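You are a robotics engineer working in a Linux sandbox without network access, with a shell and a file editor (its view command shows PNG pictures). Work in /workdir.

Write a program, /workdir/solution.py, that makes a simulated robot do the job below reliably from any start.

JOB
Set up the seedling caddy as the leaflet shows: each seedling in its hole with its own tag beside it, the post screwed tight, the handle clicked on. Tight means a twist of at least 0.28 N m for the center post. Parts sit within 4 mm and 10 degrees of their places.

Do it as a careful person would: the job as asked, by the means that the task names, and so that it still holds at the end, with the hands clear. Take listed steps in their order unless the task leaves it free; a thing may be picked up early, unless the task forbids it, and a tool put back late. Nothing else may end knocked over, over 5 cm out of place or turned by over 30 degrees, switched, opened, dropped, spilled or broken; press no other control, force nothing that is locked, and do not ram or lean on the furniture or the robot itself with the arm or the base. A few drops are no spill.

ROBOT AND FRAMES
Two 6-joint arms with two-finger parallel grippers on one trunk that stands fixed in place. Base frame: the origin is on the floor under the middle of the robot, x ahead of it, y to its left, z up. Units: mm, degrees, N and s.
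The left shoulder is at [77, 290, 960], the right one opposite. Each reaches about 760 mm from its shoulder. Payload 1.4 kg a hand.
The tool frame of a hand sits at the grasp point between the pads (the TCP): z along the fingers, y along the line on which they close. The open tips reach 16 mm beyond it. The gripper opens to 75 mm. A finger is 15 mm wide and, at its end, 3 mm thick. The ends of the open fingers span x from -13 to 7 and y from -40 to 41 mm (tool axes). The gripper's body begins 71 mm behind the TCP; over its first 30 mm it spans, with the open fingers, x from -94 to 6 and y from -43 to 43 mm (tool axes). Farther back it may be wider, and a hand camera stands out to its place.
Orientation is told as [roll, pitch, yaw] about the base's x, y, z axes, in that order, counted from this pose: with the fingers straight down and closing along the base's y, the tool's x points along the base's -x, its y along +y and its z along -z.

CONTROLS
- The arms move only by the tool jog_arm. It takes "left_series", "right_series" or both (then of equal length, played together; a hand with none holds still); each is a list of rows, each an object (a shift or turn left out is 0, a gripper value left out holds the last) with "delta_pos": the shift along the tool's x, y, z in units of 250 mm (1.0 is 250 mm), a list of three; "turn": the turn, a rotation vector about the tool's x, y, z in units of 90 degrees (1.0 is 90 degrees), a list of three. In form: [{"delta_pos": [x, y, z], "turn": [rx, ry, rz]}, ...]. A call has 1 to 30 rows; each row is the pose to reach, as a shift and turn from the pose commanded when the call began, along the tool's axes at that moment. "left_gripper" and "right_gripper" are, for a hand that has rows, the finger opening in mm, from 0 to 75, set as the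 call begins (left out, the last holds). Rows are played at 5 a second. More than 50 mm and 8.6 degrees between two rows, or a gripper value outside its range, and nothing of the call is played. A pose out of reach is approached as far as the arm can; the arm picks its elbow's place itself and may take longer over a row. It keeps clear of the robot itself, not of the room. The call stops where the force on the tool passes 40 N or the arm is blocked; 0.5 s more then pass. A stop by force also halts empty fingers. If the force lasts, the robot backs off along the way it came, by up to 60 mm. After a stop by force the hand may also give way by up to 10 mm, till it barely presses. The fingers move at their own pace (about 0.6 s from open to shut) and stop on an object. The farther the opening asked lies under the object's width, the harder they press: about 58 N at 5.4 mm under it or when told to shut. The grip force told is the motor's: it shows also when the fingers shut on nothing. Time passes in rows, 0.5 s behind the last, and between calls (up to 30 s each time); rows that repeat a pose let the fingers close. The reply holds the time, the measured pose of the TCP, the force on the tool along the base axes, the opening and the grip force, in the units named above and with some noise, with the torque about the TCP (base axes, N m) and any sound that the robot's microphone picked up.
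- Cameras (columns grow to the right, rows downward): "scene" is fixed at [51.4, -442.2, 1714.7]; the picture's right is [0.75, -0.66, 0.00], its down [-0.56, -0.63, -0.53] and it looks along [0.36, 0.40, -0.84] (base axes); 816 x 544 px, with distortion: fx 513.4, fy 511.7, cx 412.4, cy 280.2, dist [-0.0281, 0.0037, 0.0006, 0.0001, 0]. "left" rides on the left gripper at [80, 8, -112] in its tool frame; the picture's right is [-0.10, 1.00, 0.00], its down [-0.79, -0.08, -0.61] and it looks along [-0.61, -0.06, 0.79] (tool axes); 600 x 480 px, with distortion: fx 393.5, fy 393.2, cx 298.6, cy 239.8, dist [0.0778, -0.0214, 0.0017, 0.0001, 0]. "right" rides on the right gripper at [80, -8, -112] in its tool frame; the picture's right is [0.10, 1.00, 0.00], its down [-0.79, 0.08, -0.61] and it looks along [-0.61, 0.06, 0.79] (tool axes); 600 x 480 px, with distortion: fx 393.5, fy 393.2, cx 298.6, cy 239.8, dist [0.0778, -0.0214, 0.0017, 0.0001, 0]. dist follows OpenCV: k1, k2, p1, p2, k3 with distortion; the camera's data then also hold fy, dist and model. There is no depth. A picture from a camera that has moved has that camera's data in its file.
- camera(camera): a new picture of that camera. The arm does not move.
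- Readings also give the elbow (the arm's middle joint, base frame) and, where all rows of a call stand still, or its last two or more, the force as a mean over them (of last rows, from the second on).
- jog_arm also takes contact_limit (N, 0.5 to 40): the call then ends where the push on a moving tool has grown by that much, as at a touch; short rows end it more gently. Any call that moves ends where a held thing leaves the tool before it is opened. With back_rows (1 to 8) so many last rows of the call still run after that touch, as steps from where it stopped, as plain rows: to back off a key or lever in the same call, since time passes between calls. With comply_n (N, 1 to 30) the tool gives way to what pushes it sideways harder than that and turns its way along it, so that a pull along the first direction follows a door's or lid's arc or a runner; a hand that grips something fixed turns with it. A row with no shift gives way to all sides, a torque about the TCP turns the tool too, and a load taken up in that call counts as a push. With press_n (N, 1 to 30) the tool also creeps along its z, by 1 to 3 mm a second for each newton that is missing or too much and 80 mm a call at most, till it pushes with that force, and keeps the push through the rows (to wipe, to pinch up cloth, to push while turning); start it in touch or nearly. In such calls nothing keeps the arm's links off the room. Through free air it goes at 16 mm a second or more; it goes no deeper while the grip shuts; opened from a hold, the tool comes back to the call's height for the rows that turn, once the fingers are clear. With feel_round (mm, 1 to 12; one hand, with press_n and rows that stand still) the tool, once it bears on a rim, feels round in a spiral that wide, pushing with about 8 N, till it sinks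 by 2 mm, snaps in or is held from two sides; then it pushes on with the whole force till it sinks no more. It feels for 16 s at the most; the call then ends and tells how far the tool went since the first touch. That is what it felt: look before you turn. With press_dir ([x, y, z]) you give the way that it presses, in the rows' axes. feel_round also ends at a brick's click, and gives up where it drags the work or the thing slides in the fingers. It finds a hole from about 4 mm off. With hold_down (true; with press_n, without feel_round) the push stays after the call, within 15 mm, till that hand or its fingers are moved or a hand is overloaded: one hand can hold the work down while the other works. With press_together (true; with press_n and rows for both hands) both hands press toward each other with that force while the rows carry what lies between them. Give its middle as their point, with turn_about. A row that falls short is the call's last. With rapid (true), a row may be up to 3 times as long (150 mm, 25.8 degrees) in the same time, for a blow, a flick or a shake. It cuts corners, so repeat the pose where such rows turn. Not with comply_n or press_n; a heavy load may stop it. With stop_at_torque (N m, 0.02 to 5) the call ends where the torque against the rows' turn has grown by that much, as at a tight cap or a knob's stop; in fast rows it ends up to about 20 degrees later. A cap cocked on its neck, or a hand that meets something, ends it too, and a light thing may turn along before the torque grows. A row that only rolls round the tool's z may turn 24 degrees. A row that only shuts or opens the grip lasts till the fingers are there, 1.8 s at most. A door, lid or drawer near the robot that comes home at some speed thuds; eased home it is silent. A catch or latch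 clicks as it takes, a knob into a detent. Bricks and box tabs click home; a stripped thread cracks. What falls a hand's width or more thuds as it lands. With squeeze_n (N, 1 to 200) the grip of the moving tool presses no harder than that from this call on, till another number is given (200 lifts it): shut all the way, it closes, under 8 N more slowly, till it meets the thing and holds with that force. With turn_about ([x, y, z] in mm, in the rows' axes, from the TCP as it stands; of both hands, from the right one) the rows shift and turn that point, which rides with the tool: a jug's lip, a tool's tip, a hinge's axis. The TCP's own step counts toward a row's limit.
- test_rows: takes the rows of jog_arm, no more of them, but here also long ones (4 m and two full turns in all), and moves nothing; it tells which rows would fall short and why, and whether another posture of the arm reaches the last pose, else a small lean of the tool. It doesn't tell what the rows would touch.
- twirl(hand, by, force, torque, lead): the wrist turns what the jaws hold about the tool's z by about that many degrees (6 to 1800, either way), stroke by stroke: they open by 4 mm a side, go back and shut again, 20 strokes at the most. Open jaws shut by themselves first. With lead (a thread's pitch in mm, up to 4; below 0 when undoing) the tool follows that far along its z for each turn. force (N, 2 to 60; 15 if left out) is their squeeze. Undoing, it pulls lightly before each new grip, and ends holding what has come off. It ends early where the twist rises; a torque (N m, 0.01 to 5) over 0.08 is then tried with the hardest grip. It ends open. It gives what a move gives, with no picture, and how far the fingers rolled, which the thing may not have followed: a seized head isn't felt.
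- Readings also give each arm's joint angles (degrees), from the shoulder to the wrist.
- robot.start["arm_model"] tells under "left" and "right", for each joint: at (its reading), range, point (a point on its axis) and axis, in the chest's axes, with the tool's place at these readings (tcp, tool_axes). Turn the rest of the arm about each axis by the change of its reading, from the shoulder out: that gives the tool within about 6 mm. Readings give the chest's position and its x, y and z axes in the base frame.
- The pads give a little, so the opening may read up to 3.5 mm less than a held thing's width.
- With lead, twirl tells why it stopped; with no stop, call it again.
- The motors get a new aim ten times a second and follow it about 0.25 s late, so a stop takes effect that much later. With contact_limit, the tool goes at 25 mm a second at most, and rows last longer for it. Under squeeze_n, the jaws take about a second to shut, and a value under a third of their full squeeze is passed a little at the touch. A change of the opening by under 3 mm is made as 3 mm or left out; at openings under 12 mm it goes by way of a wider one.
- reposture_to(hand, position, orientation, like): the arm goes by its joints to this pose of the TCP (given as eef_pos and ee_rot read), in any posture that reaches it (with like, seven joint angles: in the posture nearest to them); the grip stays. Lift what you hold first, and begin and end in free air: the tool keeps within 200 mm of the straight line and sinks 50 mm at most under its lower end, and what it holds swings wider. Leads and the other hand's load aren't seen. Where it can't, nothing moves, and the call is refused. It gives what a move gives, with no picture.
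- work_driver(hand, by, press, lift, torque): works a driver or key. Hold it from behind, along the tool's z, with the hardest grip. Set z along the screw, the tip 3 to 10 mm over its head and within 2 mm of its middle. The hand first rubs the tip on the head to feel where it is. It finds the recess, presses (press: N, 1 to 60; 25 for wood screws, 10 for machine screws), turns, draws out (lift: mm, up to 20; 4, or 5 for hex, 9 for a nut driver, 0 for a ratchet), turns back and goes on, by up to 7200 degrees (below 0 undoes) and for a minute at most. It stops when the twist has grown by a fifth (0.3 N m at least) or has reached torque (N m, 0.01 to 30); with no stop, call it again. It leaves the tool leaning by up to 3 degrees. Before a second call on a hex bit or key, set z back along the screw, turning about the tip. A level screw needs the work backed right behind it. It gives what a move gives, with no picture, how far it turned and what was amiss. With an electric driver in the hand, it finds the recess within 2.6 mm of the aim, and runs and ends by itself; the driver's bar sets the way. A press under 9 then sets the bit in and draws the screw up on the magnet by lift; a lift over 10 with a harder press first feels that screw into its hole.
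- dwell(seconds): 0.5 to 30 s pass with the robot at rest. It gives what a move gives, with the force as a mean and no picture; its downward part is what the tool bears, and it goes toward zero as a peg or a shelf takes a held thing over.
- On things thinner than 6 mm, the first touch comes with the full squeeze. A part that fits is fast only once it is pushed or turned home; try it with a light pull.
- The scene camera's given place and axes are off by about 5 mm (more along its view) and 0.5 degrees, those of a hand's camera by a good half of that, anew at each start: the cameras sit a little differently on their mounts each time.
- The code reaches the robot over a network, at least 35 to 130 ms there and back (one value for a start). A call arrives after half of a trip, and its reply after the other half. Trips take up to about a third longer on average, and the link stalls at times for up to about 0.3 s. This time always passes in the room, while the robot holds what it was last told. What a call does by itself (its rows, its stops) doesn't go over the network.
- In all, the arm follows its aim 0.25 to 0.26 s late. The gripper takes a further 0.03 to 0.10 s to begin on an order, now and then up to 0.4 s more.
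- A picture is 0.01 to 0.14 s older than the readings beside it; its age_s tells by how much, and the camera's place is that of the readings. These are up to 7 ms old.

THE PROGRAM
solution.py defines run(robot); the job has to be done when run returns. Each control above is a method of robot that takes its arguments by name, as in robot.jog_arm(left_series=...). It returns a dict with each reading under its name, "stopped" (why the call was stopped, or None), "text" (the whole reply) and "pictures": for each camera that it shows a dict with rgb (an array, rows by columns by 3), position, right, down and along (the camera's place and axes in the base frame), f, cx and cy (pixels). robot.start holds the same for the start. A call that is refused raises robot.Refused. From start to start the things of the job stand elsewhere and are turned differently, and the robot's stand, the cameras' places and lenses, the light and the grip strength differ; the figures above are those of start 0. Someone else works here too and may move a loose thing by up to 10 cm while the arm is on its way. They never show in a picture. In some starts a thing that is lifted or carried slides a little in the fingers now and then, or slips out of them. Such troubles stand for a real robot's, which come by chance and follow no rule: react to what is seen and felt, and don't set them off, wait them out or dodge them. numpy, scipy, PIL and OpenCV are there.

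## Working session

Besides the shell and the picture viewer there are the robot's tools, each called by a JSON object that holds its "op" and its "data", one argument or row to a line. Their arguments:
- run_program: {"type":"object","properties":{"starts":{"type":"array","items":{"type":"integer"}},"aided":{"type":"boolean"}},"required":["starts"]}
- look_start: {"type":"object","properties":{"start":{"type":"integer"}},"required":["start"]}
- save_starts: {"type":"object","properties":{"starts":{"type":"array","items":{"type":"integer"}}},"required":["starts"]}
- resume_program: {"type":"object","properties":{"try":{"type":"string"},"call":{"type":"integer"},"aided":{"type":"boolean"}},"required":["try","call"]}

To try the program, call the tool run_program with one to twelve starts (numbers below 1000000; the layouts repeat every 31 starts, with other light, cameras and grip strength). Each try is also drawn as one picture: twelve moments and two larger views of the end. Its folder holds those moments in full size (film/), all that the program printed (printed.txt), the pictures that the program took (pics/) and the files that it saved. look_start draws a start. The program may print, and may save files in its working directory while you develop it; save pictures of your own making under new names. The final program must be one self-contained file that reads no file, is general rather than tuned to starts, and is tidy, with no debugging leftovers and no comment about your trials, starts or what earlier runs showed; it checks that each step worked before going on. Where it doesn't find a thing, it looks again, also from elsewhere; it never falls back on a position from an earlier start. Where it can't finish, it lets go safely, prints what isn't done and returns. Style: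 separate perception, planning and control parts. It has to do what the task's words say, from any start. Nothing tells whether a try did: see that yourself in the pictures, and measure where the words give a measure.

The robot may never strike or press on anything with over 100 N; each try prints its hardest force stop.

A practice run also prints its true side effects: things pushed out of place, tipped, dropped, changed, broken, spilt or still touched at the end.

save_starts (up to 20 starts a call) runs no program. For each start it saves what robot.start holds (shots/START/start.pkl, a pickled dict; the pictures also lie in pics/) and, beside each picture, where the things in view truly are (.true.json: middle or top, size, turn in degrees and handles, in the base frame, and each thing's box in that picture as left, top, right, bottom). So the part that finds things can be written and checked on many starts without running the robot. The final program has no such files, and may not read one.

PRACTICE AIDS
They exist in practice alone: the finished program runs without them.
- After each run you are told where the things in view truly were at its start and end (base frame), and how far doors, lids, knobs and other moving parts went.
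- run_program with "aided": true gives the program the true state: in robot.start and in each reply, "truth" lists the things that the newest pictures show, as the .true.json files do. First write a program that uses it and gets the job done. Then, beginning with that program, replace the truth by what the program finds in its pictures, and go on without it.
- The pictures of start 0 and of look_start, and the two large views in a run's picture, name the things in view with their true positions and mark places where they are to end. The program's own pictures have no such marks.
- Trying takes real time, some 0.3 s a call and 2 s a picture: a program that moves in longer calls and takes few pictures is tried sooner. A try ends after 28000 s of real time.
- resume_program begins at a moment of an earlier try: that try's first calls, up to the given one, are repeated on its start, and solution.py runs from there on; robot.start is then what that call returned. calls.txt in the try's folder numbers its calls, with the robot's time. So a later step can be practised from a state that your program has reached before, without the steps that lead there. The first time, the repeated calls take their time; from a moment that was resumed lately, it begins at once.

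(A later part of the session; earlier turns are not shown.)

View /workdir/v/m.png

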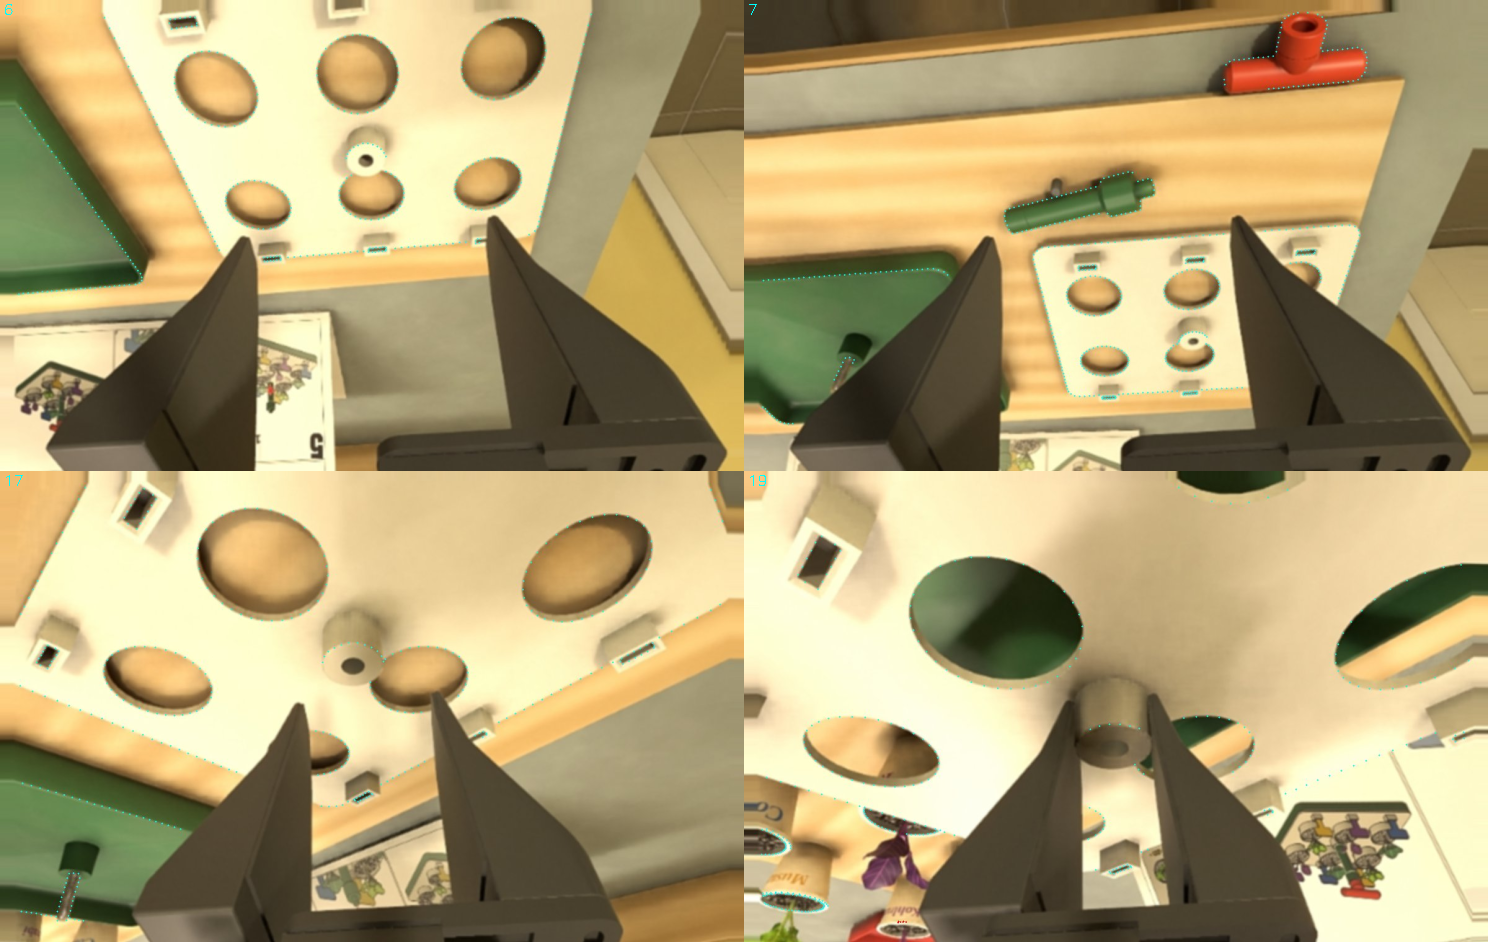

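```bash
cd /workdir; ls; ls dev dev/src; wc -l dev/src/*; cat dev/dbg.py; cat dev/e1.py; cat dev/build.sh; cat dev/res.sh
```

```text
__pycache__
dev
pics
runs
shots
solution.py
start0
tab.py
tab2.py
v
dev:
ba.pkl
ba.py
ba2.pkl
ba2.py
ba3.py
ba4.py
base.py
body.py
body2.py
build.sh
cal.pkl
cams.pkl
crop.py
dbg.py
e1.py
e2.py
e3.py
ex1.py
ex2.py
ex3.py
ex4.py
ex5.py
ex6.py
fitlib.py
geo1.py
geo2.py
geo3.py
geo4.py
geo5.py
geo6.py
geo7.py
geo8.py
kin0.py
layouts.pkl
leaf.py
mont.py
ob.py
ov.py
plateT.pkl
res.sh
sol.py
src
src_v1
stroke.py
t.py
t1.py
t10.py
t11.py
t12.py
t13.py
t14.py
t15.py
t2.py
t3.py
t4.py
t5.py
t6.py
t7.py
t8.py
t9.py
tagT.pkl
trayT.pkl
vis.py

dev/src:
10_basics.py
20_shapes.py
30_kinematics.py
40_perception.py
45_calibration.py
47_world.py
50_planning.py
60_control.py
70_job.py
    99 dev/src/10_basics.py
   284 dev/src/20_shapes.py
    71 dev/src/30_kinematics.py
   343 dev/src/40_perception.py
   114 dev/src/45_calibration.py
   306 dev/src/47_world.py
   351 dev/src/50_planning.py
   430 dev/src/60_control.py
   174 dev/src/70_job.py
  2172 total


# ---- dev only ----
import pickle, time, io, base64, zlib, os
np.set_printoptions(precision=2,suppress=True,linewidth=190)
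SHAPES={s.name:s for s in (TRAY,PLATE,CUP,TAG,POST,HANDLE)}
BERTHS=[PLATE_BERTH,*CUP_BERTHS,*TAG_BERTHS,POST_BERTH,HANDLE_BERTH,HANDLE_ANY_WAY,POST_LOOSE,HANDLE_LOOSE]
CLASSES={c.__name__:c for c in list(globals().values()) if isinstance(c,type) and c.__module__==__name__}
class DBG: robot=None;calls=0;truth=None;pics=0;t0=time.time();job=None;quiet=False;fits=[];log=[]
class Pk(pickle.Pickler):
    def persistent_id(s,o):
        if isinstance(o,Shape): return ('s',o.name)
        if o is DBG.robot: return ('r',)
        if DBG.robot is not None and o is DBG.robot.Refused: return ('f',)
        if isinstance(o,type) and o.__name__ in CLASSES: return ('c',o.__name__)
        for i,b in enumerate(BERTHS):
            if o is b: return ('b',i)
class Up(pickle.Unpickler):
    def persistent_load(s,p): return (DBG.robot.Refused if DBG.robot else Trouble) if p[0]=='f' else SHAPES[p[1]] if p[0]=='s' else DBG.robot if p[0]=='r' else BERTHS[p[1]] if p[0]=='b' else CLASSES[p[1]]
def dumps(o):
    f=io.BytesIO();Pk(f).dump(o);return f.getvalue()
def mark(name,*extra):
    open('mark_%s.pkl'%name,'wb').write(dumps((DBG.calls,DBG.job,extra)));print('MARK',name,'call',DBG.calls)
def restore(robot,blob):
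    DBG.robot=Spy(robot);DBG.calls,DBG.job,extra=Up(io.BytesIO(zlib.decompress(base64.b64decode(blob)))).load();return (DBG.job,*extra)
class Spy:
    def __init__(s,r): s.r=r;s.Refused=r.Refused;s.start={k:v for k,v in r.start.items() if k not in('pictures','truth')}
    def __getattr__(s,n):
        def f(**k):
            r=getattr(s.r,n)(**k);DBG.calls+=1;DBG.last=r
            if n=='camera': DBG.truth=r.get('truth');DBG.pic=r['pictures'][k['camera']];return r
            DBG.clock=r.get('clock')
            snd={k:v for k,v in r.items() if not k.startswith(('left','right','chest','clock','text','stopped','pictures','truth'))}
            if r.get('stopped') or snd: print('   !',DBG.calls,r.get('stopped'),snd)
            return {k:v for k,v in r.items() if k not in('pictures','truth')}
        return f
def true_err(w,t):
    T=DBG.truth or [];b=[x for x in T if 'board' in x['name']]
    if b: DBG.board=np.array(b[0]['centre'],float)
    c=[x for x in T if t.shape.name in x['name']]
    if not c or not hasattr(DBG,'board'): return ''
    m=carry(inverse(w.bench)@t.frame,{CUP:44*Z,PLATE:3.5*Z}.get(t.shape,t.shape.centre))
    o=np.array([DBG.board[0]+20,DBG.board[1],750]);x=min(c,key=lambda x:length(x['centre']-o-m))
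    return 'true %s yaw %s tilt %s err %s'%(x['centre']-o,x.get('yaw'),x.get('tilt'),m-(x['centre']-o))
def tell(t,tag=''):
    w=DBG.job.world;f=inverse(w.bench)@t.frame
    print('  ',tag,t.name,'seen' if w.just_saw(t) else 'UNSEEN',f[:3,3],'yaw %.1f tilt %.1f'%(heading(f[:3,0]),t.tilt),true_err(w,t))
def overlay(w,v):
    im=np.clip(v.rgb,0,255).astype(np.uint8).copy();im=cv2.resize(im,None,fx=2,fy=2,interpolation=cv2.INTER_CUBIC)
    for t in w.things:
        for u in v.pixels(edges_of(v,t.shape,t.frame,w.solids([t]))[0]): cv2.circle(im,tuple(np.round((u+.5)*2-.5).astype(int).tolist()),1,(0,255,255) if w.just_saw(t) else (255,0,0),-1)
    return im
_measure=Observer.measure
def measure(s,t,*a,**k):
    f=_measure(s,t,*a,**k);DBG.fits.append((t,f));return f
Observer.measure=measure
_observe=Observer.observe
def observe(s):
    w=s.world;DBG.fits=[];t0=time.time()
    if DBG.keep: open('obs_%03d.pkl'%(w.pictures+1),'wb').write(dumps((w,DBG.pic,s.stance,DBG.truth)))
    _observe(s)
    print(' pic %d c%d %s %.1fs'%(w.pictures,DBG.calls,'LR'[s.stance.side<0],time.time()-t0),len(w.things),''.join(t.shape.name[:2].title() for t in w.things if w.just_saw(t)),'|',' '.join('%s:%d/%d'%(t.shape.name[:2],f.agreed,f.seen) for t,f in DBG.fits if f.seen>12 and (f.quality<.7 or t.in_tool is not None or t.is_landmark)),'DOUBT '+','.join(t.name for t in w.things if t.doubted) if any(t.doubted for t in w.things) else '')
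    cv2.imwrite('ov_%03d.jpg'%w.pictures,overlay(w,s.view)[:760,:,::-1],[1,85])
DBG.keep=True
Observer.observe=observe
def begin(robot):
    DBG.robot=Spy(robot);DBG.job=Job(DBG.robot);return DBG.job
def off(arm,tool,point=np.zeros(3)): return np.r_[carry(arm.tool,point)-carry(tool,point),change_between(tool,arm.tool)[3:]]

def wrap(cls,name,after=None,before=None):
    f=getattr(cls,name)
    def g(s,*a,**k):
        if before: before(s,*a)
        r=f(s,*a,**k)
        if after: after(s,r,*a)
        return r
    setattr(cls,name,g)
def _plan(s,p,thing,berth):
    a=(thing.frame@p.grasp)[:3,2];b=(s.world.caddy@p.goal@p.grasp)[:3,2]
    print('PLAN t=%.0f'%DBG.clock,thing.name,'LR'[p.side<0],'cost %.1f tilt %.0f>%.0f az %.0f>%.0f'%(p.cost,angle_between(a,-Z),angle_between(b,-Z),heading(a),heading(b)),p.goal[:3,3],'' if p.berth is berth else 'STOPOVER');tell(thing,'before')
wrap(Worker,'approach',_plan)
wrap(Worker,'take',lambda s,r,t,b:(print('    width',s.arm.opening,s.arm.reading('finger_force'),change_between(inverse(s.plan.grasp),t.in_tool)),tell(t,'held')))
wrap(Worker,'set_down',lambda s,r,b:tell(DBG.carried,'after'),lambda s,b:setattr(DBG,'carried',s.held))
def go_on(j,first,last=99):
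    w=j.world
    for i,(name,step) in list(enumerate(j.steps()))[first:last]:
        print('STEP',i,name,'t=%.0f'%getattr(DBG,'clock',0),'real %.0f'%(time.time()-DBG.t0))
        if not j.persist(step): print('FAILED',name);break
        if i==0:
            for t in w.things[1:]: tell(t)
        mark('s%d'%(i+1))
    j.persist(j.clear_hands)
    if DBG.truth:
        for t in w.things[1:]: tell(t)
    print('END t=%.0f real %.0f'%(DBG.clock,time.time()-DBG.t0))
wrap(Worker,'drag',lambda s,r,t,shift,rise:(print('   dragged',shift),tell(s.world.base)))
def run(robot):
    j=begin(robot);go_on(j,0)
#!/bin/sh
# build.sh [extra files...]  -> /workdir/solution.py ; always refreshes dev/sol.py
cd /workdir/dev
cat src/*.py > sol.py
cat sol.py "$@" > ../solution.py
#!/bin/sh
# res.sh RUN MARK exp.py
cd /workdir/dev
python3 - "$1" "$2" <<'P' > /tmp/blob.py
import sys,glob,zlib,base64
f=glob.glob('/workdir/runs/%s*/mark_%s.pkl'%(sys.argv[1],sys.argv[2]))[0]
print('BLOB=%r'%base64.b64encode(zlib.compress(open(f,'rb').read())).decode())
P
shift; shift
./build.sh dbg.py /tmp/blob.py "$@"
grep -h MARK /workdir/runs/*/printed.txt | tail -0
```

```bash
cd /workdir; cat dev/src/10_basics* dev/src/20_shapes*
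```

```text
"""Sets up the seedling caddy: plate, seedlings, tags, center post, carry handle.

The file has five parts: the shapes of the things, the arms' kinematics, perception, planning and
control. The job at the end puts them together. Units are mm, degrees, N and s; poses are 4 x 4 matrices.
"""
import collections
import functools
import itertools
from dataclasses import dataclass, field

import cv2
import numpy as np
from scipy.spatial import ConvexHull
from scipy.spatial.transform import Rotation

X, Y, Z = np.eye(3)


def rot(axis, degrees):
    """Rotation matrix about a unit axis; an array of angles gives a stack of matrices."""
    return turn(np.multiply.outer(degrees, axis))


def turn(vector):
    """Rotation matrix (or stack) for a rotation vector in degrees."""
    vector = np.asarray(vector, float)
    flat = Rotation.from_rotvec(vector.reshape(-1, 3), degrees=True).as_matrix()
    return flat.reshape(vector.shape[:-1] + (3, 3))


def turn_of(matrix):
    """Rotation vector in degrees of a rotation matrix or pose."""
    flat = Rotation.from_matrix(matrix[..., :3, :3].reshape(-1, 3, 3)).as_rotvec(degrees=True)
    return flat.reshape(matrix.shape[:-2] + (3,))


def pose(place=(0, 0, 0), axes=np.eye(3)):
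    place, axes = np.asarray(place, float), np.asarray(axes, float)
    out = np.zeros(np.broadcast_shapes(place.shape[:-1], axes.shape[:-2]) + (4, 4))
    out[..., :3, :3], out[..., :3, 3], out[..., 3, 3] = axes, place, 1
    return out


def inverse(frame):
    back = np.swapaxes(frame[..., :3, :3], -1, -2)
    return pose(-(back @ frame[..., :3, 3:])[..., 0], back)


def carry(frame, points):
    """Points (n x 3, or one) given in a frame, told in the frame's parent."""
    points = np.asarray(points, float)
    if points.ndim == 1:
        return frame[..., :3, :3] @ points + frame[..., :3, 3]
    return points @ np.swapaxes(frame[..., :3, :3], -1, -2) + frame[..., None, :3, 3]


def shifted(frame, shift):
    return pose(shift) @ frame


def nudged(frame, change):
    """The frame shifted by change[:3] and turned about its own origin by change[3:], in parent axes."""
    change = np.asarray(change, float)
    return pose(frame[..., :3, 3] + change[..., :3], turn(change[..., 3:]) @ frame[..., :3, :3])


def change_between(start, end):
    """The inverse of nudged."""
    turned = end[..., :3, :3] @ np.swapaxes(start[..., :3, :3], -1, -2)
    return np.concatenate([end[..., :3, 3] - start[..., :3, 3], turn_of(turned)], -1)


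def length(vectors):
    return np.linalg.norm(vectors, axis=-1)


def unit(vectors):
    return vectors / np.maximum(length(vectors), 1e-12)[..., None]


def angle_between(first, second):
    return np.degrees(np.arccos(np.clip(np.sum(unit(first) * unit(second), -1), -1, 1)))


def heading(vector):
    return np.degrees(np.arctan2(vector[..., 1], vector[..., 0]))


def wrapped(degrees, period=360):
    return (degrees + period / 2) % period - period / 2


def spread_of(shift, angle):
    """Covariance of a pose change from deviations in mm and degrees, one or three of each."""
    return np.diag(np.concatenate([np.broadcast_to(shift, 3), np.broadcast_to(angle, 3)]) ** 2.0)


class Trouble(Exception):
    """A step could not be done."""


# ---------------------------------------------------------------------------------------------------
# Shapes: the things, the bench and the hand, each as convex solids in a frame of its own
# ---------------------------------------------------------------------------------------------------

BOARD_TOP, TABLE_TOP = 750.0, 740.0
TRAY_FLOOR, PLATE_SEAT, STUD_TIP = 4.0, 30.0, 59.5
HUB_TOP, SOCKET_TOP, HOLDER_TOP, HANDLE_TOP = 18.0, 12.0, 18.0, 37.0
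POST_GRIP, POST_SHOULDER, POST_TOP = 82.0, 94.0, 106.0
FINGERTIP = 15.0
KINDS = ("mustard", "collard", "kohlrabi")
# The leaflet's view from above: each hole's place on the plate and its seedling, far row first.
LEAFLET = {(43, 80): "mustard", (43, 0): "collard", (43, -80): "kohlrabi",
           (-43, 80): "collard", (-43, 0): "kohlrabi", (-43, -80): "mustard"}
SOCKETS = {(85 * np.sign(x), y): kind for (x, y), kind in LEAFLET.items()}
TAG_HOLDERS = [(x, y) for x in (-155, -105) for y in (-190, -275, -360)]
FINGERS_DOWN = np.diag([-1.0, 1.0, -1.0])
ASKEW = spread_of((8, 8, 4), 10)


def ring(radius, height, count=32):
    angles = (np.arange(count) + 0.5) * 2 * np.pi / count
    return np.column_stack([radius * np.cos(angles), radius * np.sin(angles), np.full(count, height)])


def lathe(*profile, count=32):
    return np.vstack([ring(radius, height, count) for radius, height in profile])


def rounded(half_x, half_y, radius, height):
    """The corners of a rectangle with rounded corners, anticlockwise."""
    angles = np.radians(np.add.outer([0, 90, 180, 270], np.linspace(0, 90, 6)).ravel())
    centres = np.repeat([[1, 1], [-1, 1], [-1, -1], [1, -1]], 6, 0) * [half_x - radius, half_y - radius]
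    return np.column_stack([centres + radius * np.column_stack([np.cos(angles), np.sin(angles)]),
                            np.full(24, height)])


def box(*spans):
    return np.array(list(itertools.product(*spans)), float)


class Solid:
    """A convex piece. With a colour, its outline is looked for in pictures; a soft one is a mere envelope."""

    def __init__(self, corners, colour=None, soft=False):
        self.corners, self.colour, self.soft = corners, colour, soft
        self.hull = ConvexHull(corners)
        self.planes = np.unique(self.hull.equations.round(4), axis=0)
        self.centre = (corners.min(0) + corners.max(0)) / 2
        self.radius = length(corners - self.centre).max()

    def surface(self, spacing):
        """Evenly strewn points of the surface, each followed by its normal."""
        triangles = self.corners[self.hull.simplices]
        areas = length(np.cross(triangles[:, 1] - triangles[:, 0], triangles[:, 2] - triangles[:, 0])) / 2
        count = max(8, int(areas.sum() / spacing ** 2))
        chosen = np.searchsorted(np.cumsum(areas), (np.arange(count) + 0.5) * areas.sum() / count)
        shares = np.random.default_rng(0).dirichlet(np.ones(3), count)
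        return np.hstack([np.einsum("nk,nkd->nd", shares, triangles[chosen]), self.hull.equations[chosen, :3]])

    def skin(self, spacing):
        """Points on the edges and faces, for clearance tests."""
        ends = self.corners[self.hull.simplices[:, [[0, 1], [1, 2], [2, 0]]]].reshape(-1, 2, 3)
        lines = [np.linspace(a, b, int(length(b - a) / spacing) + 2) for a, b in ends]
        points = np.vstack([self.corners, *lines, self.surface(spacing)[:, :3]])
        first = np.unique(np.floor(points / spacing), axis=0, return_index=True)[1]
        return points[np.sort(first)]


def crease(loop, spacing, hole=False, facing=0, at=(0, 0)):
    """Samples on the edge of a level face: point, way out of the face, and when they count.

    With facing 1 they count only where the way out leads toward the camera, with -1 only elsewhere.
    """
    steps = np.roll(loop, -1, 0) - loop
    marks = np.concatenate([[0], np.cumsum(length(steps))])
    along = np.arange(spacing / 2, marks[-1], spacing)
    index = np.searchsorted(marks, along) - 1
    points = loop[index] + unit(steps[index]) * (along - marks[index])[:, None] + (*at, 0)
    return np.column_stack([points, np.cross(unit(steps[index]), -Z if hole else Z), np.full(len(points), facing)])


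@dataclass
class Patch:
    """Points with normals at which a colour should show (sign 1) or should not (sign -1)."""
    colour: str
    spots: np.ndarray
    weight: float = 1.0
    sign: int = 1
    rimmed: bool = False


def level(points):
    return np.hstack([points, np.tile(Z, (len(points), 1))])


def painted(solids, spacing):
    return Patch(solids[0].colour, np.vstack([solid.surface(spacing) for solid in solids]), rimmed=True)


@dataclass
class Rest:
    """A way to lie on a level support, how the thing looks then, a point by which a search begins, and the leeway."""
    tilt: float
    patches: list
    key: tuple
    key_colour: str
    spread: np.ndarray
    steady: bool = True


def hand_axes(azimuth, tilt, roll=0.0):
    """Fingers down, then leaned so that they point toward the azimuth with the camera low."""
    return rot(Z, azimuth) @ rot(Y, -np.asarray(tilt, float)) @ rot(X, roll) @ FINGERS_DOWN


def grips(axes, centre, depth):
    """Tool poses whose fingertips reach so far past a point between the pads."""
    return pose(centre - axes[..., 2] * (FINGERTIP - depth), axes).reshape(-1, 4, 4)


def grid(*ranges):
    return [values.ravel() for values in np.meshgrid(*ranges, indexing="ij")]


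@dataclass(eq=False)
class Shape:
    name: str
    solids: list
    rests: list = field(default_factory=list)
    creases: dict = field(default_factory=dict)
    period: float = 180.0
    grasps: np.ndarray = None
    width: float = 0.0
    gap: float = 8.0
    squeeze: float = 200.0
    give: float = 0.0
    leeway: float = 1.2
    thin: bool = False
    kind_colours: tuple = ()
    kind_spots: np.ndarray = None

    def __post_init__(self):
        self.corners = np.vstack([solid.corners for solid in self.solids if not solid.soft])
        self.centre = (self.corners.min(0) + self.corners.max(0)) / 2
        self.radius = length(self.corners - self.centre).max()

    @property
    def opening(self):
        return self.width + 2 * self.gap

    def skin(self):
        return np.vstack([solid.skin(min(12.0, self.radius / 7)) for solid in self.solids])

    def resting(self, tilt, yaws):
        """Poses on the plane z = 0 with the middle over the origin."""
        axes = rot(Z, yaws) @ rot(Y, -tilt)
        lowest = (self.corners @ rot(Y, -tilt)[2]).min()
        return pose(-(axes @ self.centre) * (1, 1, 0) - lowest * Z, axes)


def tray_shape():
    """Origin: on the board, under the stud."""
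    pan = Solid(np.vstack([rounded(97, 121, 12, 0), rounded(97.6, 121.5, 12, 25.1)]))
    stud = Solid(lathe((3.8, 25.4), (3.8, STUD_TIP - 1), (3.2, STUD_TIP), count=16), "steel")
    patches = [Patch("green", level(crease(rounded(83, 107, 12, 20), 25)[:, :3])),
               Patch("green", level(crease(rounded(116, 140, 12, 20), 25)[:, :3]), sign=-1)]
    rest = Rest(0, patches, (0, 0, 20), "green", spread_of((40, 40, 0.3), (0.05, 0.05, 8)))
    creases = {"green": crease(rounded(97.85, 121.75, 12, 25.1), 4, facing=-1),
               "rim": crease(rounded(97.4, 121.3, 12, 25.1), 4, facing=1)}
    return Shape("tray", [pan, stud], [rest], creases)


def plate_shape():
    """Origin: the middle of the top face."""
    outline = rounded(98, 122, 12.3, 0)
    solids = [Solid(np.vstack([outline, outline - 4 * Z])), Solid(lathe((12.1, 0), (12.1, HUB_TOP), count=16)),
              Solid(box((-93, 93), (-117, 117), (-11, -4)), soft=True)]
    solids += [Solid(box((-4.6, 4.6), (-9.2, 9.2), (0, SOCKET_TOP)) + (*at, 0)) for at in SOCKETS]
    creases = [crease(outline, 5), crease(ring(12.1, HUB_TOP), 3, facing=1)]
    creases += [crease(ring(22.55, 0, 64), 4, hole=True, at=at) for at in LEAFLET]
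    creases += [crease(rounded(2.05, 6.55, 0.1, SOCKET_TOP), 2.5, hole=True, at=at) for at in SOCKETS]
    around = np.vstack([ring(31, 0, 10) + (*at, 0) for at in LEAFLET])
    within = np.vstack([ring(15, -2, 7) + (*at, 0) for at in LEAFLET])
    patches = [Patch("pale", level(around)), Patch("pale", level(within), sign=-1),
               Patch("pale", level(crease(rounded(91, 115, 12, 0), 35)[:, :3]), 0.4),
               Patch("pale", level(crease(rounded(106, 130, 12, -4), 35)[:, :3]), 0.4, sign=-1)]
    azimuths, tilts = grid(np.arange(0, 360, 10), np.arange(-10, 46, 5))
    heights = 4 + 7 * np.abs(np.sin(np.radians(tilts))) + 7 * np.cos(np.radians(tilts))
    grasps = grips(hand_axes(azimuths, tilts), np.outer(heights, Z), 7)
    plate = Shape("plate", solids, [Rest(0, patches, (0, 0, 0), "any", spread_of((20, 20, 3), (3, 3, 8)))], {"pale": np.vstack(creases)}, 180, grasps, 24.2)
    plate.corners = np.vstack([plate.corners, solids[2].corners])
    return plate


def cup_shape():
    """Origin: the middle of the bottom."""
    body = Solid(lathe((17.5, 0), (25.2, 47)), "pale")
    plant = Solid(lathe((4, 47), (22, 72), (18, 88), count=10), soft=True)
    creases = [crease(ring(22.5, 47, 64), 2.5, hole=True), crease(ring(25.3, 47, 64), 4, facing=1)]
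    leaves = np.vstack([ring(1, 56, 2), ring(4, 66, 4), ring(10, 74, 6), ring(12, 81, 6)])
    foliage = Patch("leaf", np.hstack([leaves, 0 * leaves]), 0.5)
    soil = Patch("soil", level(np.vstack([ring(18, 45, 12), ring(10, 45, 6)])))
    standing = [soil, foliage, Patch("soil", level(np.vstack([ring(25, 47, 14), ring(29, 44, 14)])), sign=-1),
                Patch("pale", level(ring(24, 47, 16)), 0.5)]
    lying = [painted([body], 8), foliage, Patch("leaf", body.surface(14), 0.3, sign=-1)]
    rests = [Rest(0, standing, (0, 0, 45), "soil", spread_of((8, 8, 0.5), 0.7)), Rest(80.6, lying, (0, 0, 74), "leaf", ASKEW)]
    grasps = grips(hand_axes(*grid(np.arange(0, 360, 15), np.arange(-10, 121, 5))), 44 * Z, 9)
    return Shape("seedling", [body, plant], rests, {"pale": np.vstack(creases)}, 0, grasps, width=50.4, gap=6.0,
                 squeeze=5.0, give=0.07, leeway=3.0, kind_colours=("lime", "sage", "purple"), kind_spots=leaves)


def tag_shape():
    """Origin: the end of the stem; the face looks along x."""
    outline = rounded(19, 11, 4, 0)[:, [2, 0, 1]] + 45 * Z
    head = Solid(np.vstack([outline - 1.5 * X, outline + 1.5 * X]), "tag")
    stem = Solid(np.vstack([box((-1.5, 1.5), (-3, 3), (0,)), box((-1.5, 1.5), (-6, 6), (7, 35))]), "tag")
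    rests = [Rest(tilt, [painted([head, stem], 3.5)], (0, 0, 45), "tag", spread_of((8, 8, 1), (2.5, 2.5, 8)), False) for tilt in (0, 90)]
    grasps = grips(hand_axes(*grid([0, 180], np.arange(-30, 126, 5))), 47 * Z, 9)
    return Shape("tag", [head, stem], rests, grasps=grasps, width=38.0, gap=6.0, squeeze=25.0, thin=True,
                 kind_colours=("yellow", "blue", "purple"), kind_spots=box((0,), (-15, -8, 0, 8, 15), (37, 53)))


def post_shape():
    """Origin: the mouth of the threaded bore."""
    shaft = Solid(lathe((9, 0), (9, 72)), "green")
    head = Solid(lathe((9, 70), (13.2, 74), (13.2, POST_SHOULDER)), "green")
    spigot = Solid(lathe((6, POST_SHOULDER), (6, POST_TOP - 1.2), (4.8, POST_TOP)), "green")
    solids = [shaft, head, spigot]
    rests = [Rest(tilt, [painted(solids, 6)], (0, 0, 50), "green", ASKEW, tilt > 0) for tilt in (87, 0)]
    grasps = grips(hand_axes(*grid(np.arange(0, 360, 15), np.arange(-115, 116, 5))), POST_GRIP * Z, 6)
    return Shape("post", solids, rests, period=0, grasps=grasps, width=25.5)


def handle_shape():
    """Origin: the mouth of the socket; the bar runs along y."""
    bar = Solid(lathe((6.5, -40), (9, -37), (9, 37), (6.5, 40))[:, [0, 2, 1]] + 28 * Z, "red")
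    socket = Solid(lathe((12, 0), (12, 16), (9, 26)), "red")
    rests = [Rest(tilt, [painted([bar, socket], 5)], (0, 0, 28), "red", ASKEW, tilt > 0) for tilt in (104, 0)]
    ends, rounds, leans = grid([90, -90], np.arange(-130, 131, 5), [-20, -10, 0, 10, 20, 30])
    axes = rot(Y, rounds) @ hand_axes(ends, leans)
    grasps = grips(axes, np.outer(24 * np.sign(ends), Y) + 28 * Z, 3)
    return Shape("handle", [bar, socket], rests, grasps=grasps, width=18.0, gap=6.0)


def bench_shape():
    """The board with its tag holders and peg, the table, and room for what else stands there. Origin: the tray's."""
    board = box((-195, 155), (-430, 430), (TABLE_TOP - BOARD_TOP, 0))
    table = box((-400, 600), (-1200, 900), (-200, TABLE_TOP - BOARD_TOP))
    peg = lathe((4, 0), (4, 13), count=8) + (-145, 210, 0)
    holders = [box((-5, 5), (-9.5, 9.5), (0, HOLDER_TOP)) + (*at, 0) for at in TAG_HOLDERS]
    leaflet = np.vstack([box((180, 500), (-350, 185), (-10,)), box((285, 500), (-350, 185), (265,))])
    neighbours = box((20, 600), (-1200, -660), (-10, 220))
    return Shape("bench", [Solid(corners) for corners in (board, table, peg, *holders, leaflet, neighbours)])


TRAY, PLATE, CUP, TAG, POST, HANDLE = (tray_shape(), plate_shape(), cup_shape(), tag_shape(), post_shape(),
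                                       handle_shape())
BENCH = bench_shape()
LEAFLET_FACE = np.array([(x, y, z) for x, z in ((190, -10), (295, 260)) for y in (-345, 180)], float)
TRUNK = Shape("trunk", [Solid(box((-200, 170), (-440, 440), (745, 860))),
                        *(Solid(lathe((70, 845), (70, 1000), count=12) + (60, y, 0)) for y in (-300, 300))])

# One finger in the tool's frame, with y counted from its pad.
FINGER_EDGE = np.array([(6.7, 24.8, -55.2), (6.4, 7.3, -12.7), (6.3, 2.65, 13.9), (6.3, 0, 14.9), (-7, 0, 14.6),
                        (-35.8, 0, -25.1)])
FINGER = [Solid(np.vstack([box((-7, 6.4), (0, 2.7), (FINGERTIP,)), box((-27, 6.4), (0, 7.3), (-12.7,))])),
          Solid(np.vstack([box((-27, 6.4), (0, 7.3), (-12.7,)), box((-60, 6.7), (0, 24.8), (-55.2, -71))]))]
PALM = [Solid(box((-94, 6), (-43, 43), (-101, -71))), Solid(lathe((40, -200), (40, -101), count=12) - 44 * X),
        Solid(box((0, 70), (-10, 10), (-135, -108)))]
CAMERA_SKIN = np.vstack([ring(21 * np.cos(rise), 21 * np.sin(rise), 9) for rise in np.radians([-70, -35, 0, 35, 70])])
FINGER_SKIN = np.vstack([FINGER[0].corners, FINGER[0].skin(5), FINGER[1].skin(9)])
PALM_SKIN = np.vstack([np.vstack([solid.corners, solid.skin(16)]) for solid in PALM])


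def on_both_fingers(points, opening):
    outer = points + opening / 2 * Y
    return np.stack([outer, outer * (1, -1, 1)])


def hand_skin(side, opening):
    return np.vstack([*on_both_fingers(FINGER_SKIN, opening), PALM_SKIN, CAMERA_SKIN + (80, 8 * side, -112)])
```

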